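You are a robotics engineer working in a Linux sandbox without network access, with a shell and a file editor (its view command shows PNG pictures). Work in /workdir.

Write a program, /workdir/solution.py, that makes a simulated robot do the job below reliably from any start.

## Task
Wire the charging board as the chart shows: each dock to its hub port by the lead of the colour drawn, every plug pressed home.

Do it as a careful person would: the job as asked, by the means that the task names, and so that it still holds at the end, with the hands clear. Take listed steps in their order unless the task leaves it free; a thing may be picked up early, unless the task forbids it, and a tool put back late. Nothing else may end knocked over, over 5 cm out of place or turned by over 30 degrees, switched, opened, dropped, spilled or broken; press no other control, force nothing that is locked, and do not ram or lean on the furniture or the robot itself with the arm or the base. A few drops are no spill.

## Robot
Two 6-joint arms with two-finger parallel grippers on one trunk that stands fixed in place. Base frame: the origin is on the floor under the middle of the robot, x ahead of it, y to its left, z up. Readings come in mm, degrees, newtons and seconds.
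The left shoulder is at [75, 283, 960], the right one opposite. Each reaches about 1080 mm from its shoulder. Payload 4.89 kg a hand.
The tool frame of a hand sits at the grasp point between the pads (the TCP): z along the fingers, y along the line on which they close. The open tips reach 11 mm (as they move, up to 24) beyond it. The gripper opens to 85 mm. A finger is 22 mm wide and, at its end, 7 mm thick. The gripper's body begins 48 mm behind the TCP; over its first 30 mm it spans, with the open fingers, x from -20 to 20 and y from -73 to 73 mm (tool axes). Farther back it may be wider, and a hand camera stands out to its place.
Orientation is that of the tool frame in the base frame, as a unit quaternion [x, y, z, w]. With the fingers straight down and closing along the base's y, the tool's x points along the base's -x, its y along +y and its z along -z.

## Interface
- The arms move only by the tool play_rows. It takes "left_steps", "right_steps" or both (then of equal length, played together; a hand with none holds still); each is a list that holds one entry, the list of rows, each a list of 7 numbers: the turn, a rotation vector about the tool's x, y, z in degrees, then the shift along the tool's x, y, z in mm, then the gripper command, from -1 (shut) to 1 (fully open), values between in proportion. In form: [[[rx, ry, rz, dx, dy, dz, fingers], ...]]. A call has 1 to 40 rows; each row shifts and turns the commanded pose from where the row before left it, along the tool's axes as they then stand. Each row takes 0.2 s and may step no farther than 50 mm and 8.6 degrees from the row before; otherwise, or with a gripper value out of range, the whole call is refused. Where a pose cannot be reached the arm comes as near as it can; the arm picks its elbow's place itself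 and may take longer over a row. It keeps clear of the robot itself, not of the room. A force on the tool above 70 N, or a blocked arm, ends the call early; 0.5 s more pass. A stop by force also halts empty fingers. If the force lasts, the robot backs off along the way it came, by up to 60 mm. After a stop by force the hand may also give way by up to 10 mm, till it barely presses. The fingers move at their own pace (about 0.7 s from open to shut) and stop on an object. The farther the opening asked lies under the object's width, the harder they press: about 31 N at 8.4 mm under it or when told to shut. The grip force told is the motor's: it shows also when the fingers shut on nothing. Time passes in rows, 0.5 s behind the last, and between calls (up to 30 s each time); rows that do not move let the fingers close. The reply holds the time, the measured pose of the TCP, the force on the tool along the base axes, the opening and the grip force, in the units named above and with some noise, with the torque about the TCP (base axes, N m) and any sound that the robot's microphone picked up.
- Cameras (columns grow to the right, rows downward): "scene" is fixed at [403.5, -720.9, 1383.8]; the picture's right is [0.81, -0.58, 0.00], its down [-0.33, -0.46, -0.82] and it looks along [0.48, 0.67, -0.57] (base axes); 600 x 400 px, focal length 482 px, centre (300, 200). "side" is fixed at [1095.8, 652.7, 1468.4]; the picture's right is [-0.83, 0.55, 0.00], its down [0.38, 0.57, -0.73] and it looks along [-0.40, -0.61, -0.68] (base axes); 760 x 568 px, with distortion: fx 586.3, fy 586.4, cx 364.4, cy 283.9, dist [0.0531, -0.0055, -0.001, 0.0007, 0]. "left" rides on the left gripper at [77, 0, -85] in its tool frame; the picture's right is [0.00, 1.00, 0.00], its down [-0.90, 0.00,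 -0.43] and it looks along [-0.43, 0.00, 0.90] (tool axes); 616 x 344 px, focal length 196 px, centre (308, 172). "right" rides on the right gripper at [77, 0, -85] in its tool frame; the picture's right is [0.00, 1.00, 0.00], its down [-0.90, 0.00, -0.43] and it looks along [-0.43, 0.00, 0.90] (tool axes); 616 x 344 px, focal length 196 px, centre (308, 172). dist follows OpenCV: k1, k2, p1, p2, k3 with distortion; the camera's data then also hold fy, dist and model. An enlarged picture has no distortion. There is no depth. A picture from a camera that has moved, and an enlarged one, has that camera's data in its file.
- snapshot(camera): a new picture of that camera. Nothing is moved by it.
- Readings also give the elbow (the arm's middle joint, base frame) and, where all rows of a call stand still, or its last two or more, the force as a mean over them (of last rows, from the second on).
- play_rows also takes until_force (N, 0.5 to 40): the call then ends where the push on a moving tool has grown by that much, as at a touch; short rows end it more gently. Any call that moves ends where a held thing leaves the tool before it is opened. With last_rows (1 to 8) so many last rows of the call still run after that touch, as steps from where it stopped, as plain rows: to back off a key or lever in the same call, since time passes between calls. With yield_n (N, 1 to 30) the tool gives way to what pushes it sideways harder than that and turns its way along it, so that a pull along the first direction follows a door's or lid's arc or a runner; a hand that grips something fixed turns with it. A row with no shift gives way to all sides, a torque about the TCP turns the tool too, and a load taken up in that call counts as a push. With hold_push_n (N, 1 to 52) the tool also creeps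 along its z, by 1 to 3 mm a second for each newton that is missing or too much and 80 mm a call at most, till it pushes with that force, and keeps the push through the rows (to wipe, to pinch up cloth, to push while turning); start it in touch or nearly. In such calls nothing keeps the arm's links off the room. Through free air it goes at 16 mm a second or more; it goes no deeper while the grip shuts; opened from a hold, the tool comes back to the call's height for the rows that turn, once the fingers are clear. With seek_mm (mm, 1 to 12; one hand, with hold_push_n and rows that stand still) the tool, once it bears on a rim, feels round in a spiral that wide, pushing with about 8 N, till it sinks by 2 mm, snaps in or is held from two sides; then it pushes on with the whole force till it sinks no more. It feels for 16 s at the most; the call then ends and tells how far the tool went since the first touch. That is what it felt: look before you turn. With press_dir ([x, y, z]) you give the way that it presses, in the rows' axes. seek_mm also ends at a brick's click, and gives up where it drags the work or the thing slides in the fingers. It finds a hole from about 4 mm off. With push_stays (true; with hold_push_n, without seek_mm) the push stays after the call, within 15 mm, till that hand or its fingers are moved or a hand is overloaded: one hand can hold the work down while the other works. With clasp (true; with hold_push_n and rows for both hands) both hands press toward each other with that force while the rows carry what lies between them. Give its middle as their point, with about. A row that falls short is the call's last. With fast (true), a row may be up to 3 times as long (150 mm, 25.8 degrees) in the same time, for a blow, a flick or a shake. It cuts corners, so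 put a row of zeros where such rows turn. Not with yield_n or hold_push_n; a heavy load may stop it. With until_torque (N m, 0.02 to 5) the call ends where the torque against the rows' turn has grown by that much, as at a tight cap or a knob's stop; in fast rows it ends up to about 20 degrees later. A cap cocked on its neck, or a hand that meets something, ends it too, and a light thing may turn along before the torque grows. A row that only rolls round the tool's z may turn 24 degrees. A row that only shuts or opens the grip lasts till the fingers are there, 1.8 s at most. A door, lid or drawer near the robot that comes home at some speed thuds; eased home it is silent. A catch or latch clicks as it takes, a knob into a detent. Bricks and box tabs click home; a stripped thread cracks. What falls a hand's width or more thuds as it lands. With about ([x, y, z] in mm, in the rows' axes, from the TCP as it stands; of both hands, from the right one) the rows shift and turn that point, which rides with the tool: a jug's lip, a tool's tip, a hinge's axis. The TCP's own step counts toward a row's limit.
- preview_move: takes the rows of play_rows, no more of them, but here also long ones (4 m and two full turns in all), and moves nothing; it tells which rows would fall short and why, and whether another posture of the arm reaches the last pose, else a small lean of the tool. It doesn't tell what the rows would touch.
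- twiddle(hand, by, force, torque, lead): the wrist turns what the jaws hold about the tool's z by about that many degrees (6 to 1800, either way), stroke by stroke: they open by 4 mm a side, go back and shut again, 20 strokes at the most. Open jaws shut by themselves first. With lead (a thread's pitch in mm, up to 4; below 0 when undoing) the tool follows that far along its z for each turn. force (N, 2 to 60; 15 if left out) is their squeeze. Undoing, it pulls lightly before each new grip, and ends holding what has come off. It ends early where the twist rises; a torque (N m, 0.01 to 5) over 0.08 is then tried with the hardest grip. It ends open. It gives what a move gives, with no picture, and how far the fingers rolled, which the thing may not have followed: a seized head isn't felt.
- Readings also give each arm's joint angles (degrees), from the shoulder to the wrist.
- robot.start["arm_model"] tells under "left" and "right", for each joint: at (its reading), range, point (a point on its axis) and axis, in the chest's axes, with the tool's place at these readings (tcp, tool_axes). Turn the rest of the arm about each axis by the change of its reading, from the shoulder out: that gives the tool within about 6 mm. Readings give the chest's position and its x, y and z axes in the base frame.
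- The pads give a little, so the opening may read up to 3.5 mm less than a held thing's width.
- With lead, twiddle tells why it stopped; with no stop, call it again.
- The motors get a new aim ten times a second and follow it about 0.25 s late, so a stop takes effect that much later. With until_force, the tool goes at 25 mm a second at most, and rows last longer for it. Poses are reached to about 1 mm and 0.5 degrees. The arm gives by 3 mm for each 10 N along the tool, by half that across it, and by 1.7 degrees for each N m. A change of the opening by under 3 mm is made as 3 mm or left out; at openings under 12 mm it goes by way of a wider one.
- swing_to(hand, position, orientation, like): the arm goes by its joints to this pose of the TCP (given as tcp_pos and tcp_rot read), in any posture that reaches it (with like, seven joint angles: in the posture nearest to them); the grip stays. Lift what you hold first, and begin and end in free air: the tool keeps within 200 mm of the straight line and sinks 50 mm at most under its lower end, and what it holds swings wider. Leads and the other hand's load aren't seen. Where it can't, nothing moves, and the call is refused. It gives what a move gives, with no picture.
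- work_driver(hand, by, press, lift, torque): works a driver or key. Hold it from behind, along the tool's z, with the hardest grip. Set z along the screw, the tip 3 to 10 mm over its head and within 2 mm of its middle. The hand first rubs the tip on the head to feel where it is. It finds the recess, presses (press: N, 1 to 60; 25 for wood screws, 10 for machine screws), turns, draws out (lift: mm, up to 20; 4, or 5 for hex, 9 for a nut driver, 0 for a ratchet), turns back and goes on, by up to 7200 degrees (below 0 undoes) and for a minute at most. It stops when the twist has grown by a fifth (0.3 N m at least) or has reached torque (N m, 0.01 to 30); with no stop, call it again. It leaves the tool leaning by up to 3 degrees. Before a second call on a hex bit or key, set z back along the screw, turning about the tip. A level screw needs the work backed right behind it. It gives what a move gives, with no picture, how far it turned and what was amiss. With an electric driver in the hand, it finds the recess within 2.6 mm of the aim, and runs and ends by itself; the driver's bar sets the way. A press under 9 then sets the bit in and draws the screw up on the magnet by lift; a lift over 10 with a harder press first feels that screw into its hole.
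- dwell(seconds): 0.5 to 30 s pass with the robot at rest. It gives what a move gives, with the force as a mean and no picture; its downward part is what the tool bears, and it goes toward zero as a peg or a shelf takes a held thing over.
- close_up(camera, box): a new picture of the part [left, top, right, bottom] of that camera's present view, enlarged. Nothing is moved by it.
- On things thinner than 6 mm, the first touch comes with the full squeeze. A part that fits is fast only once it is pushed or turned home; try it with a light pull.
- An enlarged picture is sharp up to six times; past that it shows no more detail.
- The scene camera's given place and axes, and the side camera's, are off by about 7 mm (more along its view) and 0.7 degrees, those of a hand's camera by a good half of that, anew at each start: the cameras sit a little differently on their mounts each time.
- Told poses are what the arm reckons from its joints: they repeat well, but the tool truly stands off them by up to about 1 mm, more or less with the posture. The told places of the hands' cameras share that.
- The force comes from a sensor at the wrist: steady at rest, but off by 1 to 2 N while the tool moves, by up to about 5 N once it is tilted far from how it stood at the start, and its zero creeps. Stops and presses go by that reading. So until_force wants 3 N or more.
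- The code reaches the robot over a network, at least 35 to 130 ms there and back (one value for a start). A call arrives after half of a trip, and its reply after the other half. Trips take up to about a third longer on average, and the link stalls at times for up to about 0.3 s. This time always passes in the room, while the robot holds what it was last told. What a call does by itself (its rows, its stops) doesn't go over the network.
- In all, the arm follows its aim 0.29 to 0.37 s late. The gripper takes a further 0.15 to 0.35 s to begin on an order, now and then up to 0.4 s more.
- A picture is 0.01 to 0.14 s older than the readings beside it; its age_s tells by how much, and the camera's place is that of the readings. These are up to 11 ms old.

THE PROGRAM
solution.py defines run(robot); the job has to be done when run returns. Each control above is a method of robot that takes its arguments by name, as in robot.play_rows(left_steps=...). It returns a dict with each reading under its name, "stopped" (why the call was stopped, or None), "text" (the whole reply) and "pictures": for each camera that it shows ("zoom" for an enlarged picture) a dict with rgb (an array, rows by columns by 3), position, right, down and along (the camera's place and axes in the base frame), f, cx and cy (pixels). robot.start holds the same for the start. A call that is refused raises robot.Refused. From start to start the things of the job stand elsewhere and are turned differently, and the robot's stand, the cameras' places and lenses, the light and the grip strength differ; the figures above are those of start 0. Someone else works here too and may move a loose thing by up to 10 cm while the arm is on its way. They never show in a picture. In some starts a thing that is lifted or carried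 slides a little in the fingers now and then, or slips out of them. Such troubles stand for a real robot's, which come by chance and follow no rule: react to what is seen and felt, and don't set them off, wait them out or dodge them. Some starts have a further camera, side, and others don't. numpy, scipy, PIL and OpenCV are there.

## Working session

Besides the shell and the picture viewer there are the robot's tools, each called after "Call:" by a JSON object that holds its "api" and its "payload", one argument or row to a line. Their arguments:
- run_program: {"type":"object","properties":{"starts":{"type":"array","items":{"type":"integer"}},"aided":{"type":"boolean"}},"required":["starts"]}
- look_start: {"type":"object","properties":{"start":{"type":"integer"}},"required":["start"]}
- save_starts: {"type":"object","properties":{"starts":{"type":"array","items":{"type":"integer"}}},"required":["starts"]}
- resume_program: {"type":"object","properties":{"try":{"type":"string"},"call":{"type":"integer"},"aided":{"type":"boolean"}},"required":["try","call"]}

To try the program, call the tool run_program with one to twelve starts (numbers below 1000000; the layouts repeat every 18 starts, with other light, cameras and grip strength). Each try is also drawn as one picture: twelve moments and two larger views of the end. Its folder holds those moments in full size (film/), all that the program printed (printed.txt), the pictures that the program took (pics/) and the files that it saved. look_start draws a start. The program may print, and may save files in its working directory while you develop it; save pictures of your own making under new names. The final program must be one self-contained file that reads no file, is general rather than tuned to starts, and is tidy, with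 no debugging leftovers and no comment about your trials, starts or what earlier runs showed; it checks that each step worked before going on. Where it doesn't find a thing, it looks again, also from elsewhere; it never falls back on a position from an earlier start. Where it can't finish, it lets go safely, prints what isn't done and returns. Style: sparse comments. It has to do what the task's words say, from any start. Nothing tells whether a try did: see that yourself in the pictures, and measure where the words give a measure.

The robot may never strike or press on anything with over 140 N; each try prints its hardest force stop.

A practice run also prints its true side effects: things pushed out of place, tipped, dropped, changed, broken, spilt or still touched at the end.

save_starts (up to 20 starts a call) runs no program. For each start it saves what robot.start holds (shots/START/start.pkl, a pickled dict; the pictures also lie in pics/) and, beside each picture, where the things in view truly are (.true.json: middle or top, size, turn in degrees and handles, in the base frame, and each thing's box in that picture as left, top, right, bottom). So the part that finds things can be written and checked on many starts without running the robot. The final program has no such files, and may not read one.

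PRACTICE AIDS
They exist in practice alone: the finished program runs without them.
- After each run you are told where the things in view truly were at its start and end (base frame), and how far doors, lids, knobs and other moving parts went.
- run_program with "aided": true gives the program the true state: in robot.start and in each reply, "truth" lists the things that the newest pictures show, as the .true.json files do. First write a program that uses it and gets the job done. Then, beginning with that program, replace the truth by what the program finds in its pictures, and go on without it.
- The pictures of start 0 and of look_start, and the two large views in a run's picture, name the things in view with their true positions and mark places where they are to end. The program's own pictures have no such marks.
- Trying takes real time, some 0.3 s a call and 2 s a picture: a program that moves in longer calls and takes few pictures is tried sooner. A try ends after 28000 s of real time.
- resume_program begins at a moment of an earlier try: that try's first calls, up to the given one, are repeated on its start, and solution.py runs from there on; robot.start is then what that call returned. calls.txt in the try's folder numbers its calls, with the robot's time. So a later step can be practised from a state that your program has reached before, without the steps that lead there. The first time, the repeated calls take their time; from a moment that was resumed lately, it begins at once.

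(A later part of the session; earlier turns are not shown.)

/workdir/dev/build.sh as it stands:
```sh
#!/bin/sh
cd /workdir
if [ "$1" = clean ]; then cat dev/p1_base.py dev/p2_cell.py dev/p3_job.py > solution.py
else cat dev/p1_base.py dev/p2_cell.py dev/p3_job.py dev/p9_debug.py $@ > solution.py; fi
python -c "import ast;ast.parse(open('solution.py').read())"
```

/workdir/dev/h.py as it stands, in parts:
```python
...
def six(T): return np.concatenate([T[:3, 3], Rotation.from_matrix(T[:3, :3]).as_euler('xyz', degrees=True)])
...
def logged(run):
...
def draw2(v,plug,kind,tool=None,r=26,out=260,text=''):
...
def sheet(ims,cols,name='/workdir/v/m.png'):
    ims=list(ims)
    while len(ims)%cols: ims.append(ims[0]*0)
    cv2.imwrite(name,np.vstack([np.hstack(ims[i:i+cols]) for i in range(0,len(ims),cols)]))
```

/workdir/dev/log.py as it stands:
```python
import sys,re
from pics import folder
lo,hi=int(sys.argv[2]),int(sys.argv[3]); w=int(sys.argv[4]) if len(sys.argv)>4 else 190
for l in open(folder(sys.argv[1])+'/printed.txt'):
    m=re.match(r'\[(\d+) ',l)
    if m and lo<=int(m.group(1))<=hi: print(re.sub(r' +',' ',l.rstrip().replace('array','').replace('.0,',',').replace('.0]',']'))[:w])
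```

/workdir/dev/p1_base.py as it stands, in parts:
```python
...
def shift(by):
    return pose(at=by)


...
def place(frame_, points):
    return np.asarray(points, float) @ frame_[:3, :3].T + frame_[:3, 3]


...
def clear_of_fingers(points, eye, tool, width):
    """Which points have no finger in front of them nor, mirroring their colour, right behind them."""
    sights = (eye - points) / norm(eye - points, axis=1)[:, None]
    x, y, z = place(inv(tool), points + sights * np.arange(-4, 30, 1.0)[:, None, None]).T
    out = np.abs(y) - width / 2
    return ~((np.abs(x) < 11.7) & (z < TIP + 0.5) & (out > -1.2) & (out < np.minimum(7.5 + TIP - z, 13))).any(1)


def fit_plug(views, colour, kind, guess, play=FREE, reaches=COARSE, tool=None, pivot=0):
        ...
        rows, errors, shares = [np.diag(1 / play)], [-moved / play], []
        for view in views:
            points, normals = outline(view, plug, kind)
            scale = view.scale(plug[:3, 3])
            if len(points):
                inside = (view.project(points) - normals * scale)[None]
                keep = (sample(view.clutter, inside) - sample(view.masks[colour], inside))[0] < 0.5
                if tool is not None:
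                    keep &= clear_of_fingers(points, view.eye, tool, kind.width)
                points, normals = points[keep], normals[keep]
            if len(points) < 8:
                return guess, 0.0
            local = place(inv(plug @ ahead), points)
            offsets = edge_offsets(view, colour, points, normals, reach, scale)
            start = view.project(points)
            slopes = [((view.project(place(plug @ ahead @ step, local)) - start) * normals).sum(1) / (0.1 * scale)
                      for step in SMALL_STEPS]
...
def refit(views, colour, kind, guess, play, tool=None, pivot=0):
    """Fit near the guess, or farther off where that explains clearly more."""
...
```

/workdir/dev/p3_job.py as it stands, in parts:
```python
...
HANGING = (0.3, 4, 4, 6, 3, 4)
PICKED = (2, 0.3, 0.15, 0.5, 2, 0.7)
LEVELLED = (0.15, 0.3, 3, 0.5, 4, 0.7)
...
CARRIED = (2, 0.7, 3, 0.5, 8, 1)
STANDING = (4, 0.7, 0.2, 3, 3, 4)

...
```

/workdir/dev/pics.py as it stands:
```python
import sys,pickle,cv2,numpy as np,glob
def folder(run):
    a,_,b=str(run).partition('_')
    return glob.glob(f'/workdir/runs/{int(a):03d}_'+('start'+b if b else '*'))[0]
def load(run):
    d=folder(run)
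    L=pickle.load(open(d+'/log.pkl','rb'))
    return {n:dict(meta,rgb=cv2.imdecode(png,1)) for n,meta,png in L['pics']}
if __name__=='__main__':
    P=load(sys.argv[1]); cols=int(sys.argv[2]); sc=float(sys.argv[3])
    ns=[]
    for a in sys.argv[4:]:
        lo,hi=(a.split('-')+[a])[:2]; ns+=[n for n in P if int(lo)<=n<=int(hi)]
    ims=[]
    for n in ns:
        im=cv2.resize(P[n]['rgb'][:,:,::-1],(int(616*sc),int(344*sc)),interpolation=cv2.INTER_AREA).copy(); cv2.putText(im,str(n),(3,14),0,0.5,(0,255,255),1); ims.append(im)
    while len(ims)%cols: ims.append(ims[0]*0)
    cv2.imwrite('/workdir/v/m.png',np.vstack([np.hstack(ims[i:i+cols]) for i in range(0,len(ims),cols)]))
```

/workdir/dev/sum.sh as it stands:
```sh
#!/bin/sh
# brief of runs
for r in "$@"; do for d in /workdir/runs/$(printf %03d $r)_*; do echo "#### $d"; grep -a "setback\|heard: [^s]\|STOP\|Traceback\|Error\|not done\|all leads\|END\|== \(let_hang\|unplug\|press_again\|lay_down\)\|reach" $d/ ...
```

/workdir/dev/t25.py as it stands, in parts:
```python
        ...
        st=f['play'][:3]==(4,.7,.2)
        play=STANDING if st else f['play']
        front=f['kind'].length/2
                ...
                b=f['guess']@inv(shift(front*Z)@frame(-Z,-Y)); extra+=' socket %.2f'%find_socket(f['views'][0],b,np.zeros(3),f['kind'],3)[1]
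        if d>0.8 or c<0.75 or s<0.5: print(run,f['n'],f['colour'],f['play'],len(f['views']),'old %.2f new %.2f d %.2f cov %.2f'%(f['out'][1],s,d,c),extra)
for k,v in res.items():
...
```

```bash
cd /workdir && cat > dev/t26.py <<'E'
exec(open('/workdir/dev/h.py').read())
ims=[]
want={'17_2':[43,359],'17_3':[139,170,188,238],'17_4':[125,129]}
for run,ns in want.items():
    for f in logged(run):
        if f['n'] in ns:
            ns.remove(f['n'])
            p,s=refit(f['views'],f['colour'],f['kind'],f['guess'],f['play'],f['tool'])
            print(run,f['n'],'old',six(inv(f['guess'])@f['out'][0]),'new',six(inv(f['guess'])@p),'tipdiff',place(inv(f['out'][0])@p,[20,0,0])-[20,0,0],'%.2f'%s, 'grip',(inv(f['tool'])@p)[:3,3])
            for v in f['views']:
                ims+= [draw2(v,f['out'][0],f['kind'],f['tool'],r=20,out=260,text=f"{run} {f['n']} old"),draw2(v,p,f['kind'],f['tool'],r=20,out=260,text='new')]
sheet(ims,6)
E
python dev/t26.py; python dev/log.py 17_3 137 144 200;python dev/log.py 17_3 186 193 200; python dev/log.py 17_2 357 364 200
```

```text
17_2 43 old [ 0.    0.02  0.31  0.   -0.04  0.  ] new [ 0.05  1.04  0.52 -0.05  1.9  -0.01] tipdiff [ 0.03  1.02 -0.47] 0.97 grip [ 5.91 -1.04 20.51]
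17_2 359 old [-0.43 -0.1  -0.62 -0.    4.98  0.08] new [-0.4  -0.11  0.08 -0.1  10.12 -0.06] tipdiff [-0.11 -0.05 -1.09] 0.74 grip [-2.37  0.03 22.87]
17_3 139 old [ 1.24 -0.08  0.99 -0.02  0.39  0.02] new [ 1.77 -1.51  0.54 -0.09  0.41 -0.28] tipdiff [ 0.54 -1.53 -0.45] 0.77 grip [-4.05  1.45 25.97]
17_3 170 old [-0.62 -0.29 -0.43 -0.01  1.34  0.02] new [-0.09 -1.69 -1.11  0.08 -0.23  0.02] tipdiff [ 0.53 -1.4  -0.13] 0.78 grip [ 3.38  1.69 21.17]
17_3 188 old [-1.01 -0.42  0.16 -0.01  0.8   0.06] new [-0.44 -1.65 -0.58  0.13 -1.34  0.02] tipdiff [ 0.56 -1.25  0.01] 0.85 grip [ 3.38  1.62 20.06]
17_3 238 old [ 0.   -0.01  0.06 -0.   -0.08 -0.01] new [ 0.08 -1.07 -0.08  0.1   0.99  0.03] tipdiff [ 0.07 -1.04 -0.51] 0.99 grip [ 4.09  1.07 19.12]
17_4 125 old [-0.    0.12 -0.02 -0.01  0.01  0.01] new [ 0.02  0.5   0.29  0.01 -2.94 -0.2 ] tipdiff [-0.01  0.31  1.33] 0.90 grip [ 3.07 -0.5  19.1 ]
17_4 129 old [ 0.33 -0.46  0.26  0.02 -2.89 -0.16] new [ 0.09 -0.58  0.35  0.01 -3.24 -0.05] tipdiff [-0.23 -0.08  0.23] 0.46 grip [ 3.15  0.46 19.13]
[138 252s] socket [ 0. 84. 0.] off [ 0.37 -0.22 0. ] score 0.92
[139 252s] socket [ 0. 84. 0.] off [0. 0.09 0. ] score 0.54
[139 252s] fit 2 green 17 moved [ 1.24 -0.08 0.99 -0.02 0.39 0.02] score 0.48 [713.21 125.88 817.14] tilt 0.8 [(17, [714, 126, 817], 91, 1), (11, [815, 120, 796], -90, 1)]
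[139 252s] left open 17.2 33.8 grip [-3.99 0.02 25.27] slant 34.4 front 7.4 fit True
[142 256s] push 11 True nudge [-0.35 0.16 0. ] tool [695.3 124.2 820.4] err [ 0.18 -0.33 0. ] F [-0.1, -3.8, -3.1] tip [-0.25 -1.08 -3.19]
[143 258s] ~ heard: snap
[143 258s] push 22 True nudge 0 tool [696. 124.1 814.6] err [ 0.88 -0.43 0. ] F [0.5, -4.1, -1.1] tip [ 0.78 -1.18 -8.84]
[187 342s] socket [101. 0. 0.] off [ 0.54 -0.07 0. ] score 0.97
[188 342s] socket [101. 0. 0.] off [-0.12 0.3 0. ] score 0.97
[188 342s] fit 2 blue 13 moved [-1.01 -0.42 0.16 -0.01 0.8 0.06] score 0.46 [815.16 42.39 819.03] tilt 1.1 [(17, [786, -124, 912], 170, 15), (13, [816, 42, 819], -91, 1)]
[188 342s] left open 13.2 33.9 grip [ 3.67 0.39 19.17] slant 34.2 front 8.1 fit True
[191 346s] push 11 True nudge [-0.44 0.15 -0. ] tool [806.3 40.1 817.2] err [0.46 0.09 0. ] F [0.9, -1.6, -0.8] tip [-0.24 -0.71 -2.83]
[192 349s] ~ heard: snap
[192 349s] push 22 True nudge 0 tool [806.2 40.1 813.5] err [0.36 0.09 0. ] F [0.6, -0.8, 1.6] tip [-0.05 -0.71 -6.46]
[358 610s] socket [101. 80. 0.] off [1.15 0.23 0. ] score 0.97
[359 610s] socket [101. 80. 0.] off [-0.4 1.5 0. ] score 0.97
[359 610s] fit 2 green 11 moved [-0.43 -0.1 -0.62 -0. 4.98 0.08] score 0.52 [816.23 121.32 819.57] tilt 5.0 [(17, [783, -55, 907], -9, 4), (11, [815, 122, 819], -180, 10)]
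[359 610s] left open 10.1 32.5 grip [-2.91 0.02 23.32] slant 36.8 front 8.9 fit True
[362 614s] push 11 True nudge [-0.04 -0.3 0. ] tool [798.5 119.4 821. ] err [0.15 1.98 0. ] F [-1, 1.7, 0.1] tip [-0.14 0.19 -1.6 ]
[363 616s] ~ heard: snap
[363 616s] push 22 True nudge 0 tool [798.9 119.5 813.5] err [0.55 2.08 0. ] F [2, -0.7, -0.3] tip [ 0.36 0.38 -9.06]
```

View /workdir/v/m.png

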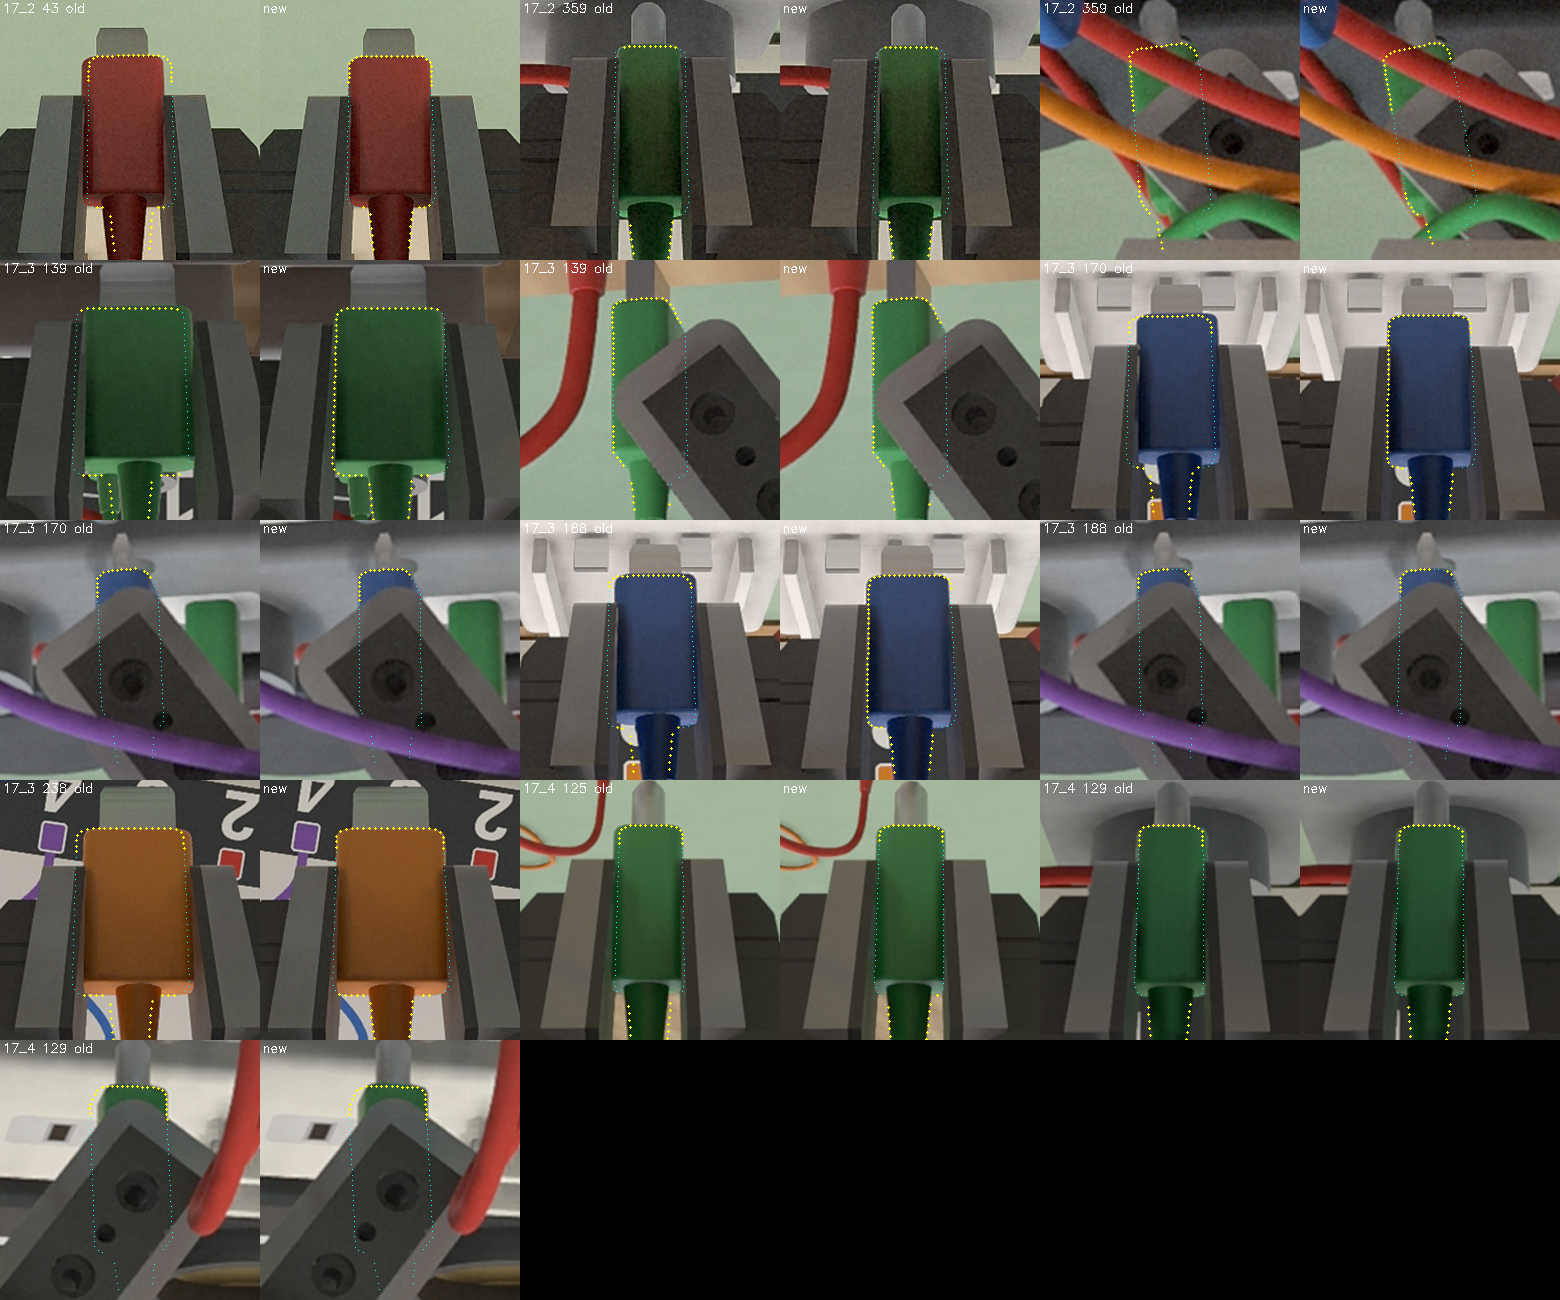

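```bash
cd /workdir && cat > dev/ed.py <<'E'
class F:
    def __init__(s,p): s.p='/workdir/dev/'+p; s.s=open(s.p).read()
    def sub(s,a,b):
        assert s.s.count(a)==1,(s.s.count(a),a)
        s.s=s.s.replace(a,b); s.save(); return s
    def between(s,a,b,new):
        i=s.s.index(a); j=s.s.index(b,i); s.s=s.s[:i]+new+s.s[j:]; s.save(); return s
    def save(s): open(s.p,'w').write(s.s)
p1,p2,p3,p9=F('p1_base.py'),F('p2_cell.py'),F('p3_job.py'),F('p9_debug.py')
E
python - <<'E'
exec(open('/workdir/dev/ed.py').read())
p3.between('PICKED =','STANDING =','''PICKED = (2, 1.2, 0.15, 0.5, 2, 0.7)
LEVELLED = (0.3, 1.2, 3, 0.5, 4, 0.7)
SLID = (1, 1.2, 1.5, 0.5, 5, 0.7)
CARRIED = (2.5, 1.5, 3, 0.5, 14, 1)
''')
p1.sub('keep &= clear_of_fingers(points, view.eye, tool, kind.width)','''fingers = tool @ shift((inv(tool) @ plug)[1, 3] * Y)
                    keep &= clear_of_fingers(points, view.eye, fingers, kind.width)''')
s=open('/workdir/dev/t25.py').read()
s=s.replace("play=STANDING if st else f['play']","play=STANDING if st else {(2,.3,.15):PICKED,(.15,.3,3):LEVELLED,(1,.3,1.5):SLID,(2,.7,3):CARRIED}.get(f['play'][:3],f['play'])").replace("if d>0.8 or c<0.75 or s<0.5:","if not st and (d>1.7 or s<0.55):")
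open('/workdir/dev/t25.py','w').write(s)
E
python dev/t25.py; dev/build.sh
```

```text
15 180 blue (2, 0.7, 3, 0.5, 8, 1) 2 old 0.00 new 0.76 d 1.91 cov 0.90 
15 211 orange (2, 0.7, 3, 0.5, 8, 1) 2 old 0.36 new 0.00 d 0.48 cov 0.70 
15 221 orange (2, 0.7, 3, 0.5, 8, 1) 2 old 0.00 new 0.77 d 2.09 cov 0.98 
15 277 blue (2, 0.7, 3, 0.5, 8, 1) 2 old 0.33 new 0.00 d 0.42 cov 0.98 
15 323 blue (0.3, 4, 4, 6, 3, 4) 1 old 0.25 new 0.25 d 0.00 cov 0.00 
15 337 blue (2, 0.7, 3, 0.5, 8, 1) 2 old 0.24 new 0.00 d 1.34 cov 0.95 
15 355 blue (2, 0.7, 3, 0.5, 8, 1) 2 old 0.32 new 0.00 d 0.45 cov 0.95 
15 408 blue (2, 0.7, 3, 0.5, 8, 1) 2 old 0.34 new 0.28 d 1.61 cov 0.81 
17_1 204 orange (0.3, 4, 4, 6, 3, 4) 1 old 0.53 new 0.97 d 11.79 cov 1.00 
17_1 207 orange (0.15, 0.3, 3, 0.5, 4, 0.7) 1 old 0.17 new 0.16 d 0.00 cov 0.76 
17_2 287 green (0.3, 4, 4, 6, 3, 4) 1 old 0.22 new 0.22 d 0.00 cov 0.00 
17_2 324 green (2, 2, 0.3, 1, 1, 5) 1 old 0.41 new 0.62 d 2.56 cov 0.98 
17_2 369 green (2, 0.7, 3, 0.5, 8, 1) 2 old 0.55 new 0.54 d 0.20 cov 1.00 
17_3 129 green (2, 0.7, 3, 0.5, 8, 1) 2 old 0.45 new 0.47 d 0.25 cov 0.99 
17_3 215 orange (2, 0.3, 0.15, 0.5, 2, 0.7) 1 old 0.54 new 0.81 d 1.71 cov 1.00 
17_3 242 orange (2, 0.7, 3, 0.5, 8, 1) 2 old 0.00 new 0.00 d 0.00 cov 1.00 
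17_3 296 green (0.15, 0.3, 3, 0.5, 4, 0.7) 1 old 0.47 new 0.97 d 5.11 cov 1.00 
17_3 319 green (2, 0.3, 0.15, 0.5, 2, 0.7) 1 old 0.21 new 0.68 d 5.01 cov 1.00 
17_4 129 green (2, 0.7, 3, 0.5, 8, 1) 2 old 0.56 new 0.47 d 0.64 cov 0.98 
17_4 211 orange (2, 0.7, 3, 0.5, 8, 1) 2 old 0.40 new 0.40 d 0.33 cov 0.98 
((2, 2, 0.3, 1, 1, 5), 1) 29 [0.88 0.89 0.1  1.  ] min [0.41 0.62 0.   0.98] max [0.98 0.98 2.56 1.  ]
((2, 0.3, 0.15, 0.5, 2, 0.7), 1) 27 [0.68 0.85 0.64 1.  ] min [0.21 0.68 0.06 0.98] max [0.93 0.99 5.01 1.  ]
((0.3, 4, 4, 6, 3, 4), 1) 38 [0.89 0.9  0.34 0.94] min [0.22 0.22 0.   0.  ] max [ 1.    1.   11.79  1.  ]
((0.15, 0.3, 3, 0.5, 4, 0.7), 1) 36 [0.71 0.91 0.51 0.98] min [0.17 0.16 0.   0.76] max [0.98 1.   5.11 1.  ]
((2, 0.7, 3, 0.5, 8, 1), 2) 60 [0.62 0.71 0.47 0.98] min [0.  0.  0.  0.7] max [0.93 0.94 2.09 1.  ]
((1, 0.3, 1.5, 0.5, 5, 0.7), 1) 18 [0.63 0.82 0.34 0.95] min [0.34 0.66 0.11 0.7 ] max [0.97 0.97 1.44 1.  ]
((4, 0.7, 0.2, 3, 2, 2), 1) 136 [0.69 0.71 0.19 0.86] min [0.14 0.2  0.   0.  ] max [0.97 0.99 4.25 1.  ]
('proud', 0) 116 [0.3  0.33] min [-0.87 -0.75] max [2.79 2.78]
((4, 0.3, 1.5, 0.5, 5, 0.7), 1) 5 [0.66 0.76 0.25 0.98] min [0.39 0.66 0.02 0.96] max [0.8  0.86 0.99 1.  ]
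```

Call:
{"api": "run_program", "payload": {
  "starts": [5,8,9],
  "aided": true
}}

```text
start 5: the program ran to its end; ended at 508 s after 237 calls; force stops 0; side effects: none; picture: runs/020_start5/film.png
truly, at the start (base frame, mm): red lead middle [568.0, -448.0, 742.0]; red plug middle [586.0, -352.0, 744.0], turned -24.0 degrees; red plug middle [625.0, -370.0, 744.0], turned -24.0 degrees; green lead middle [585.0, 331.0, 742.0]; green plug middle [562.0, 236.0, 744.0], turned 178.0 degrees; green plug middle [604.0, 234.0, 745.0], turned 178.0 degrees; blue lead middle [756.0, -416.0, 742.0]; blue plug middle [711.0, -330.0, 744.0], turned 15.0 degrees; blue plug middle [752.0, -319.0, 744.0], turned 15.0 degrees; orange lead middle [903.0, 261.0, 742.0]; orange plug middle [837.0, 189.0, 744.0], turned 150.0 degrees; orange plug middle [873.0, 168.0, 745.0], turned 149.0 degrees; purple lead middle [769.0, 267.0, 742.0]; purple plug middle [733.0, 177.0, 744.0], turned 170.0 degrees; purple plug middle [774.0, 170.0, 744.0], turned 170.0 degrees
truly, at the end (base frame, mm): red lead middle [749.0, 7.0, 828.0]; red plug middle [664.0, -18.0, 796.0], turned 90.0 degrees; red plug middle [765.0, 100.0, 796.0], turned -90.0 degrees; green lead middle [724.0, 49.0, 882.0]; green plug middle [664.0, 24.0, 796.0], turned 90.0 degrees; green plug middle [764.0, 20.0, 796.0], turned -90.0 degrees; blue lead middle [746.0, -143.0, 841.0]; blue plug middle [664.0, -144.0, 796.0], turned 90.0 degrees; blue plug middle [765.0, -60.0, 796.0], turned -90.0 degrees; orange lead middle [744.0, -62.0, 853.0]; orange plug middle [664.0, -60.0, 796.0], turned 90.0 degrees; orange plug middle [765.0, -140.0, 796.0], turned -90.0 degrees; purple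 lead middle [748.0, -127.0, 827.0]; purple plug middle [664.0, -102.0, 796.0], turned 90.0 degrees; purple plug middle [765.0, -220.0, 796.0], turned -90.0 degrees
 ~ heard: snap
[215 475s]   push 22 True nudge 0 tool [758.5  20.2 811.8] err [0.2 0.1 0. ] F [-0.1, -0.4, 3.4] tip [ 1.21  0.38 -9.63]
[217 478s] == plug_in left green
[220 484s]   socket [ 0. 84.  0.] off [ 0.04 -0.41  0.  ] score 0.92
[221 484s]   socket [ 0. 84.  0.] off [-0.34  0.24  0.  ] score 0.60
[221 484s]   fit 2 green 17 moved [ 0.37 -1.15 -1.23 -0.18 -0.11  0.44] score 0.74 cov 1.00 [667.33  27.6  816.79] tilt 0.4 [(17.0, [667.0, 27.0, 817.0], 90.0, 0), (11.0, [764.0, 20.0, 796.0], -90.0, 2)]
[221 484s]    left open 17.2 28.4 grip [-5.91  0.19 24.87] slant 36.0 front 9.2 fit True
[224 489s]   push 11 True nudge [ 0.06 -0.52  0.  ] tool [645.6  23.1 816.2] err [0.67 2.28 0.  ] F [0.7, -0.1, 1.6] tip [ 0.11 -0.05 -4.7 ]
[225 491s]    ~ heard: snap
[225 491s]   push 22 True nudge 0 tool [645.6  23.3 811.7] err [0.67 2.48 0.  ] F [0.6, 0.0, 2.1] tip [ 0.35 -0.08 -9.08]
[227 494s] == inspect
[229 497s]   fit 1 red 13 moved [-0.33  0.19 -0.07 -0.07 -0.37 -0.4 ] score 0.87 cov 1.00
[229 497s]   proud red [101. 160.   0.] 0.33
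[229 497s]   fit 1 green 11 moved [-0.01  0.1   0.    0.28 -0.    0.28] score 0.56 cov 1.00
[229 497s]   proud green [101.  80.   0.] 0.01
[231 501s]   fit 1 red 17 moved [ 0.4  -0.19 -0.11 -0.12 -0.54  0.32] score 0.94 cov 1.00
[231 501s]   proud red [ 0. 42.  0.] -0.4
[231 501s]   fit 1 green 17 moved [ 0.02  0.26 -0.24 -0.46 -1.12 -0.55] score 0.91 cov 1.00
[231 501s]   proud green [ 0. 84.  0.] -0.01
[231 501s]   fit 1 orange 17 moved [ 0.45  0.23  0.06  0.32  0.27 -0.15] score 0.84 cov 1.00
[231 501s]   proud orange [0. 0. 0.] -0.45
[231 501s]   fit 1 purple 17 moved [ 0.46  0.3  -0.18  0.26 -0.91 -0.25] score 0.90 cov 1.00
[231 501s]   proud purple [  0. -42.   0.] -0.46
[233 503s]   fit 1 blue 17 moved [ 0.53 -0.04 -0.14  0.33 -0.69  0.05] score 0.91 cov 1.00
[233 503s]   proud blue [  0. -84.   0.] -0.53
[235 505s]   fit 1 orange 11 moved [-0.09 -0.08 -0.13  0.19 -0.63 -0.17] score 0.91 cov 1.00
[235 505s]   proud orange [101. -80.   0.] 0.09
[235 505s]   fit 1 blue 13 moved [ 0.13  0.12 -0.05  0.07 -0.22 -0.22] score 0.74 cov 1.00
[235 505s]   proud blue [101.   0.   0.] -0.13
[235 505s]   fit 1 purple 13 moved [ 0.5  -0.06 -0.04  0.02 -0.2  -0.28] score 0.74 cov 1.00
[235 505s]   proud purple [ 101. -160.    0.] -0.5
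[235 505s] inspected [('red', 'home', 'home'), ('orange', 'home', 'home'), ('green', 'home', 'home'), ('blue', 'home', 'home'), ('purple', 'home', 'home')]
all leads are home
[237 508s] END pics 81 cpu 23

start 8: the program ran to its end; ended at 777 s after 349 calls; force stops 0; side effects: cb purple lead b is still touched; picture: runs/020_start8/film.png
truly, at the start (base frame, mm): red lead middle [679.0, -324.0, 742.0]; red plug middle [659.0, -227.0, 744.0], turned 0.0 degrees; red plug middle [701.0, -231.0, 744.0], turned -1.0 degrees; green lead middle [612.0, 347.0, 742.0]; green plug middle [566.0, 260.0, 744.0], turned 164.0 degrees; green plug middle [606.0, 248.0, 745.0], turned 164.0 degrees; blue lead middle [757.0, -371.0, 742.0]; blue plug middle [762.0, -273.0, 744.0], turned -13.0 degrees; blue plug middle [797.0, -285.0, 744.0], turned -15.0 degrees; orange lead middle [816.0, 405.0, 743.0]; orange plug middle [843.0, 307.0, 744.0], turned -158.0 degrees; orange plug middle [860.0, 326.0, 745.0], turned -165.0 degrees; purple lead middle [769.0, 409.0, 743.0]; purple plug middle [719.0, 332.0, 744.0], turned 169.0 degrees; purple plug middle [763.0, 306.0, 744.0], turned 166.0 degrees
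truly, at the end (base frame, mm): red lead middle [749.0, 107.0, 828.0]; red plug middle [664.0, 82.0, 796.0], turned 90.0 degrees; red plug middle [765.0, 200.0, 796.0], turned -89.0 degrees; green lead middle [715.0, 125.0, 889.0]; green plug middle [665.0, 123.0, 797.0], turned 90.0 degrees; green plug middle [764.0, 119.0, 796.0], turned -90.0 degrees; blue lead middle [746.0, -44.0, 836.0]; blue plug middle [664.0, -44.0, 796.0], turned 89.0 degrees; blue plug middle [765.0, 40.0, 796.0], turned -90.0 degrees; orange lead middle [736.0, 26.0, 847.0]; orange plug middle [664.0, 40.0, 796.0], turned -90.0 degrees; orange plug middle [765.0, -40.0, 796.0], turned 90.0 degrees; purple lead middle [696.0, 30.0, 1092.0]; purple plug middle [700.0, 23.0, 956.0], turned 33.0 degrees; purple plug middle [682.0, 63.0, 1236.0], turned -180.0 degrees
moved [ 0.01 -0.6  -0.18  0.65  0.   -0.25] score 0.88 cov 0.98
[327 724s] !! setback the fingers have closed to 33.6 mm, not on the purple plug
the fingers have closed to 33.6 mm, not on the purple plug
[327 724s] == take_hanging right purple
[332 740s] find_plugs [(17, array([698.62,  26.36, 956.44]), 58, array([0.47, 0.82]), 0.65)] [(17.0, [699.0, 24.0, 956.0], 33.0, 119), (13.0, [683.0, 63.0, 1236.0], -180.0, 90)]
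[337 755s] find_plugs [(17, array([698.43,  26.  , 957.15]), 49, array([0.5, 0.8]), 0.64)] [(17.0, [699.0, 24.0, 956.0], 33.0, 119), (13.0, [682.0, 63.0, 1236.0], -180.0, 90)]
[339 758s]   fit 1 purple 17 moved [-0.    0.21  0.72 -1.29 -0.77  1.06] score 0.72 cov 0.98
[343 763s] !! setback the fingers have closed to 8.8 mm, not on the purple plug
the fingers have closed to 8.8 mm, not on the purple plug
[343 763s] == take_hanging right purple
[348 777s] find_plugs [] [(17.0, [700.0, 23.0, 956.0], 33.0, 119), (13.0, [682.0, 63.0, 1236.0], -180.0, 90)]
[348 777s] !! setback the loose purple plug is not in sight
Traceback (most recent call last):
  File "solution.py", line 1471, in run
    _run(SPY)
    ~~~~^^^^^
  File "solution.py", line 1354, in run
    job.wire_all()
    ~~~~~~~~~~~~^^
  File "solution.py", line 1328, in wire_all
    self.wire(min(waiting.values(), key=lambda lead: (
    ~~~~~~~~~^^^^^^^^^^^^^^^^^^^^^^^^^^^^^^^^^^^^^^^^^
  File "solution.py", line 1281, in wire
    self.step(lead)
    ~~~~~~~~~^^^^^^
  File "solution.py", line 1392, in w
    r = f(*a, **k)
  File "solution.py", line 1271, in step
    self.take_hanging(holders[0])
    ~~~~~~~~~~~~~~~~~^^^^^^^^^^^^
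  File "solution.py", line 1392, in w
    r = f(*a, **k)
  File "solution.py", line 1106, in take_hanging
    near = self.sight_hanging(holder, near, 300, 100).pose[:3, 3]
           ~~~~~~~~~~~~~~~~~~^^^^^^^^^^^^^^^^^^^^^^^^
  File "solution.py", line 1097, in sight_hanging
    raise Setback(f"the loose {lead.colour} plug is not in sight")
          ~~~~~~~^^^^^^^^^^^^^^^^^^^^^^^^^^^^^^^^^^^^^^^^^^^^^^^^^
  File "solution.py", line 1460, in _setback
    if LOG['n'] > MAXSET: raise RuntimeError('too many setbacks')
                          ^^^^^^^^^^^^^^^^^^^^^^^^^^^^^^^^^^^^^^^
RuntimeError: too many setbacks
[349 777s] END pics 135 cpu 44

start 9: the program ran to its end; ended at 499 s after 237 calls; force stops 0; side effects: none; picture: runs/020_start9/film.png
truly, at the start (base frame, mm): red lead middle [556.0, -484.0, 742.0]; red plug middle [504.0, -402.0, 744.0], turned 19.0 degrees; red plug middle [544.0, -388.0, 744.0], turned 20.0 degrees; green lead middle [503.0, 135.0, 746.0]; green plug middle [456.0, 51.0, 744.0], turned 160.0 degrees; green plug middle [496.0, 36.0, 745.0], turned 160.0 degrees; blue lead middle [672.0, -449.0, 742.0]; blue plug middle [683.0, -352.0, 744.0], turned -19.0 degrees; blue plug middle [722.0, -366.0, 744.0], turned -19.0 degrees; orange lead middle [793.0, 169.0, 742.0]; orange plug middle [794.0, 72.0, 744.0], turned -167.0 degrees; orange plug middle [835.0, 80.0, 745.0], turned -167.0 degrees; purple lead middle [524.0, 225.0, 742.0]; purple plug middle [532.0, 128.0, 744.0], turned -163.0 degrees; purple plug middle [572.0, 141.0, 744.0], turned -163.0 degrees
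truly, at the end (base frame, mm): red lead middle [649.0, -43.0, 827.0]; red plug middle [564.0, -68.0, 796.0], turned 90.0 degrees; red plug middle [665.0, 50.0, 796.0], turned -90.0 degrees; green lead middle [629.0, -2.0, 880.0]; green plug middle [564.0, -26.0, 796.0], turned 91.0 degrees; green plug middle [665.0, -30.0, 796.0], turned -89.0 degrees; blue lead middle [646.0, -194.0, 835.0]; blue plug middle [564.0, -194.0, 796.0], turned 90.0 degrees; blue plug middle [665.0, -110.0, 796.0], turned -90.0 degrees; orange lead middle [637.0, -124.0, 849.0]; orange plug middle [565.0, -110.0, 796.0], turned -90.0 degrees; orange plug middle [665.0, -190.0, 796.0], turned 91.0 degrees; purple lead middle [648.0, -179.0, 849.0]; purple plug middle [564.0, -152.0, 796.0], turned 90.0 degrees; purple plug middle [665.0, -270.0, 796.0], turned -90.0 degrees
ush 22 True nudge 0 tool [ 658.8 -269.6  814.2] err [2.18 1.76 0.  ] F [1.1, 0.7, -0.3] tip [ 0.59  0.24 -7.37]
[217 470s] == plug_in left purple
[220 476s]   socket [  0. -42.   0.] off [ 0.11 -0.18  0.  ] score 0.91
[221 476s]   socket [  0. -42.   0.] off [ 0.19 -0.47  0.  ] score 0.57
[221 476s]   fit 2 purple 17 moved [ 1.33 -1.64 -0.28 -0.02  0.34  0.38] score 0.73 cov 0.99 [ 567.1  -148.76  816.6 ] tilt 0.6 [(17.0, [566.0, -150.0, 817.0], 90.0, 1), (13.0, [665.0, -270.0, 796.0], -90.0, 0)]
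[221 476s]    left open 17.2 33.0 grip [-4.7   1.23 26.31] slant 34.7 front 7.1 fit True
[224 480s]   push 11 True nudge [-0.51 -0.3   0.  ] tool [ 546.  -152.   819.5] err [2.11 0.4  0.  ] F [1.2, -1.6, -2.1] tip [ 0.57  0.04 -4.15]
[225 482s]    ~ heard: snap
[225 482s]   push 22 True nudge 0 tool [ 546.5 -152.5  814. ] err [ 2.61 -0.1   0.  ] F [1.3, -0.9, 0.4] tip [ 1.39 -0.25 -9.48]
[227 485s] == inspect
[229 489s]   fit 1 red 13 moved [ 0.33 -0.2  -0.12 -0.22 -0.64  0.35] score 0.88 cov 1.00
[229 489s]   proud red [101. 160.   0.] -0.33
[229 489s]   fit 1 green 11 moved [ 0.12 -0.38 -0.15  0.73 -0.73  0.58] score 0.62 cov 1.00
[229 489s]   proud green [101.  80.   0.] -0.12
[231 492s]   fit 1 red 17 moved [-0.08  0.41 -0.13 -0.17 -0.64 -0.12] score 0.91 cov 1.00
[231 492s]   proud red [ 0. 42.  0.] 0.08
[231 492s]   fit 1 green 17 moved [-0.24  0.8  -0.25 -0.62 -1.12 -0.4 ] score 0.83 cov 1.00
[231 492s]   proud green [ 0. 84.  0.] 0.24
[231 492s]   fit 1 orange 17 moved [-0.55  0.46 -0.17  0.57 -0.85 -0.32] score 0.83 cov 1.00
[231 492s]   proud orange [0. 0. 0.] 0.55
[231 492s]   fit 1 purple 17 moved [-0.02  0.88 -0.14  0.17 -0.72 -0.72] score 0.80 cov 1.00
[231 492s]   proud purple [  0. -42.   0.] 0.02
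[233 494s]   fit 1 blue 17 moved [-0.35  0.6  -0.15 -0.36 -0.71  0.11] score 0.87 cov 1.00
[233 494s]   proud blue [  0. -84.   0.] 0.35
[235 496s]   fit 1 orange 11 moved [-0.48  0.28 -0.12  0.06 -0.56 -0.58] score 0.76 cov 1.00
[235 496s]   proud orange [101. -80.   0.] 0.48
[235 496s]   fit 1 blue 13 moved [-0.17  0.35 -0.04  0.01 -0.15 -0.43] score 0.74 cov 1.00
[235 496s]   proud blue [101.   0.   0.] 0.17
[235 496s]   fit 1 purple 13 moved [ 0.12 -0.18 -0.04  0.05 -0.2  -0.1 ] score 0.72 cov 1.00
[235 496s]   proud purple [ 101. -160.    0.] -0.12
[235 496s] inspected [('red', 'home', 'home'), ('orange', 'home', 'home'), ('green', 'home', 'home'), ('blue', 'home', 'home'), ('purple', 'home', 'home')]
all leads are home
[237 499s] END pics 81 cpu 23
```

```bash
cd /workdir; dev/sum.sh 20; python dev/log.py 20_8 18 22 300; grep -a -n "== \|find_plugs" runs/020_start8/printed.txt | cut -c1-260 | sed -n 18,80p
```

```text
#### /workdir/runs/020_start5
all leads are home
[237 508s] END pics 81 cpu 23
pushes: 11:10 22:10 28:0 34:0
#### /workdir/runs/020_start8
[153 314s] !! setback the purple plug is not where it was
[160 330s] !! setback the purple plug is not where it was
[167 347s] !! setback the purple plug is not where it was
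[174 364s] !! setback the purple plug is not where it was
[181 381s] !! setback the purple plug is not where it was
[188 397s] !! setback the purple plug is not where it was
[239 506s] !! setback the fingers have met something
[246 523s] !! setback the purple plug is not where it was
[253 540s] !! setback the purple plug is not where it was
[260 557s] !! setback the purple plug is not where it was
[270 577s] !! setback the fingers have met something
[280 597s] !! setback the fingers have met something
[306 657s] == let_hang left purple
[327 724s] !! setback the fingers have closed to 33.6 mm, not on the purple plug
[343 763s] !! setback the fingers have closed to 8.8 mm, not on the purple plug
[348 777s] !! setback the loose purple plug is not in sight
Traceback (most recent call last):
  File "solution.py", line 1460, in _setback
    if LOG['n'] > MAXSET: raise RuntimeError('too many setbacks')
RuntimeError: too many setbacks
[349 777s] END pics 135 cpu 44
pushes: 11:8 22:8 28:0 34:0
#### /workdir/runs/020_start9
all leads are home
[237 499s] END pics 81 cpu 23
pushes: 11:10 22:10 28:0 34:0
[18 40s] calib left [663.76 40.68 784.46 0. 0. -0.14] [-0.2 0.98 0.78 -0.03 -0.43 0.18] [0.98 1. 1.01]
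[22 50s] survey [('red', ([ 658.92, -227.25, 744.06]), set()), ('orange', ([843.04, 307.33, 744.06]), set()), ('green', ([565.63, 261.05, 744.06]), set()), ('blue', ([ 762.28, -274.34, 744.06]), set()), ('purple', ([718.65, 332.71, 744.06]), {'orange'})]
[22 50s] == pick_up red
82:[135 282s] == plug_in right orange
90:[145 297s] == pick_up  purple
91:[151 308s] find_plugs [(17, array([717.34, 272.02, 751.68]), 10, array([-0.12,  0.82]), 0.83), (13, array([759.98, 264.69, 756.13]), -145, array([-0.68, -0.58]), 0.76)] [(17.0, [717.0, 272.0, 751.0], -169.0, 83), (13.0, [760.0, 264.0, 755.0], -141.0, 46)]
95:[153 314s] == pick_up  purple
96:[158 325s] find_plugs [(17, array([717.24, 272.45, 751.4 ]), 11, array([-0.14,  0.81]), 0.94), (13, array([759.95, 265.06, 755.66]), -142, array([-0.7 , -0.59]), 0.84)] [(17.0, [717.0, 272.0, 751.0], -169.0, 83), (13.0, [760.0, 264.0, 755.0], -141.0, 46)]
100:[160 330s] == pick_up  purple
101:[165 342s] find_plugs [(17, array([717.16, 272.27, 751.67]), 12, array([-0.15,  0.81]), 0.94), (13, array([759.82, 264.9 , 755.93]), -142, array([-0.7, -0.6]), 0.83)] [(17.0, [717.0, 272.0, 751.0], -169.0, 83), (13.0, [760.0, 264.0, 755.0], -141.0, 46)]
105:[167 347s] == pick_up  purple
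106:[172 358s] find_plugs [(17, array([717.47, 272.38, 751.06]), 11, array([-0.14,  0.82]), 0.92), (13, array([760.22, 264.97, 755.33]), -143, array([-0.7 , -0.59]), 0.83)] [(17.0, [717.0, 272.0, 751.0], -169.0, 83), (13.0, [760.0, 264.0, 755.0], -141.0, 46)]
110:[174 364s] == pick_up  purple
111:[179 375s] find_plugs [(17, array([717.15, 272.24, 751.2 ]), 12, array([-0.15,  0.82]), 0.93), (13, array([759.91, 264.83, 755.37]), -141, array([-0.7, -0.6]), 0.83)] [(17.0, [717.0, 272.0, 751.0], -169.0, 83), (13.0, [760.0, 264.0, 755.0], -141.0, 46)]
115:[181 381s] == pick_up  purple
116:[186 392s] find_plugs [(17, array([717.13, 272.18, 751.73]), 12, array([-0.14,  0.82]), 0.94), (13, array([759.87, 264.89, 755.86]), -142, array([-0.7 , -0.59]), 0.84)] [(17.0, [717.0, 272.0, 751.0], -169.0, 83), (13.0, [760.0, 264.0, 755.0], -141.0, 46)]
120:[188 397s] == pick_up  green
121:[193 408s] find_plugs [(17, array([565.85, 260.67, 745.31]), -16, array([ 0.02, -0.02]), 0.87), (11, array([606.44, 249.14, 745.35]), -15, array([0.02, 0.12]), 0.83)] [(17.0, [566.0, 260.0, 744.0], 164.0, 90), (11.0, [606.0, 248.0, 745.0], 164.0, 90)]
126:[199 418s] == take_hanging left green
127:[204 435s] find_plugs [(11, array([691.4 ,   3.16, 931.99]), -111, array([-1.  ,  0.01]), 0.87)] [(17.0, [685.0, -65.0, 1236.0], 179.0, 89), (11.0, [691.0, 2.0, 931.0], -13.0, 2)]
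131:[209 441s] == plug_in right green
139:[219 474s] == plug_in left green
147:[229 488s] == pick_up  purple
148:[234 497s] find_plugs [(13, array([760.  , 265.94, 755.44]), -134, array([-0.68, -0.65]), 0.85), (17, array([717.25, 272.48, 749.96]), 32, array([-0.11,  0.97]), 0.75)] [(17.0, [716.0, 272.0, 751.0], -162.0, 83), (13.0, [760.0, 265.0, 755.0], -133.0, 46)]
153:[239 506s] == pick_up  purple
154:[244 517s] find_plugs [(13, array([759.87, 266.05, 755.83]), -130, array([-0.68, -0.68]), 0.85), (17, array([717.02, 272.06, 750.12]), 38, array([-0.11,  0.98]), 0.73)] [(17.0, [716.0, 272.0, 751.0], -161.0, 83), (13.0, [760.0, 265.0, 755.0], -130.0, 46)]
158:[246 523s] == pick_up  purple
159:[251 534s] find_plugs [(13, array([760.03, 266.24, 755.81]), -128, array([-0.67, -0.69]), 0.87), (17, array([717.17, 272.38, 750.11]), 39, array([-0.12,  0.98]), 0.76)] [(17.0, [716.0, 272.0, 751.0], -161.0, 83), (13.0, [760.0, 265.0, 755.0], -130.0, 46)]
163:[253 540s] == pick_up  purple
164:[258 551s] find_plugs [(13, array([760.1 , 266.21, 755.43]), -130, array([-0.67, -0.68]), 0.87), (17, array([717.12, 272.32, 749.84]), 36, array([-0.11,  0.98]), 0.76)] [(17.0, [716.0, 272.0, 751.0], -161.0, 83), (13.0, [760.0, 265.0, 755.0], -130.0, 46)]
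168:[260 557s] == pick_up  purple
169:[265 568s] find_plugs [(13, array([759.98, 266.13, 755.82]), -130, array([-0.68, -0.67]), 0.86), (17, array([717.04, 272.18, 750.48]), 36, array([-0.12,  0.98]), 0.75)] [(17.0, [716.0, 272.0, 751.0], -161.0, 83), (13.0, [760.0, 265.0, 755.0], -130.0, 46)]
174:[270 577s] == pick_up  purple
175:[275 588s] find_plugs [(13, array([760.94, 266.49, 755.16]), -125, array([-0.67, -0.7 ]), 0.82), (17, array([716.5 , 272.3 , 749.93]), 47, array([-0.12,  0.99]), 0.77)] [(17.0, [716.0, 272.0, 751.0], -156.0, 83), (13.0, [761.0, 266.0, 755.0], -127.0, 47)]
180:[280 597s] == pick_up  purple
181:[285 608s] find_plugs [(13, array([759.99, 267.07, 755.63]), -127, array([-0.67, -0.69]), 0.88), (17, array([716.25, 272.97, 750.42]), 43, array([0.12, 0.98]), 0.73)] [(17.0, [716.0, 272.0, 751.0], -156.0, 83), (13.0, [760.0, 266.0, 755.0], -128.0, 47)]
186:[291 619s] == take_hanging left purple
187:[296 636s] find_plugs [(13, array([684.72, -90.96, 914.05]), -78, array([-1.  ,  0.05]), 0.72)] [(17.0, [683.0, -66.0, 1236.0], -112.0, 90), (13.0, [682.0, -87.0, 915.0], -85.0, 3)]
188:[301 651s] find_plugs [(13, array([682.93, -85.27, 914.93]), -85, array([-1.  ,  0.03]), 0.95)] [(17.0, [683.0, -66.0, 1235.0], -106.0, 90), (13.0, [682.0, -85.0, 915.0], -85.0, 2)]
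192:[306 657s] == let_hang left purple
193:[311 687s] == take_hanging right purple
194:[316 701s] find_plugs [(17, array([701.59,  26.47, 957.01]), 32, array([0.47, 0.87]), 0.77)] [(17.0, [702.0, 26.0, 957.0], 33.0, 118), (13.0, [683.0, 63.0, 1236.0], -180.0, 90)]
195:[321 715s] find_plugs [(17, array([700.28,  26.29, 957.02]), 27, array([0.48, 0.88]), 0.82)] [(17.0, [701.0, 25.0, 956.0], 33.0, 119), (13.0, [683.0, 63.0, 1236.0], -180.0, 90)]
199:[327 724s] == take_hanging right purple
200:[332 740s] find_plugs [(17, array([698.62,  26.36, 956.44]), 58, array([0.47, 0.82]), 0.65)] [(17.0, [699.0, 24.0, 956.0], 33.0, 119), (13.0, [683.0, 63.0, 1236.0], -180.0, 90)]
201:[337 755s] find_plugs [(17, array([698.43,  26.  , 957.15]), 49, array([0.5, 0.8]), 0.64)] [(17.0, [699.0, 24.0, 956.0], 33.0, 119), (13.0, [682.0, 63.0, 1236.0], -180.0, 90)]
205:[343 763s] == take_hanging right purple
206:[348 777s] find_plugs [] [(17.0, [700.0, 23.0, 956.0], 33.0, 119), (13.0, [682.0, 63.0, 1236.0], -180.0, 90)]
```

```bash
cd /workdir && python dev/pics.py 20_8 4 0.64 20-22 104-112 146-153 230-239 286-301 312-327
```

```text
(no output)
```

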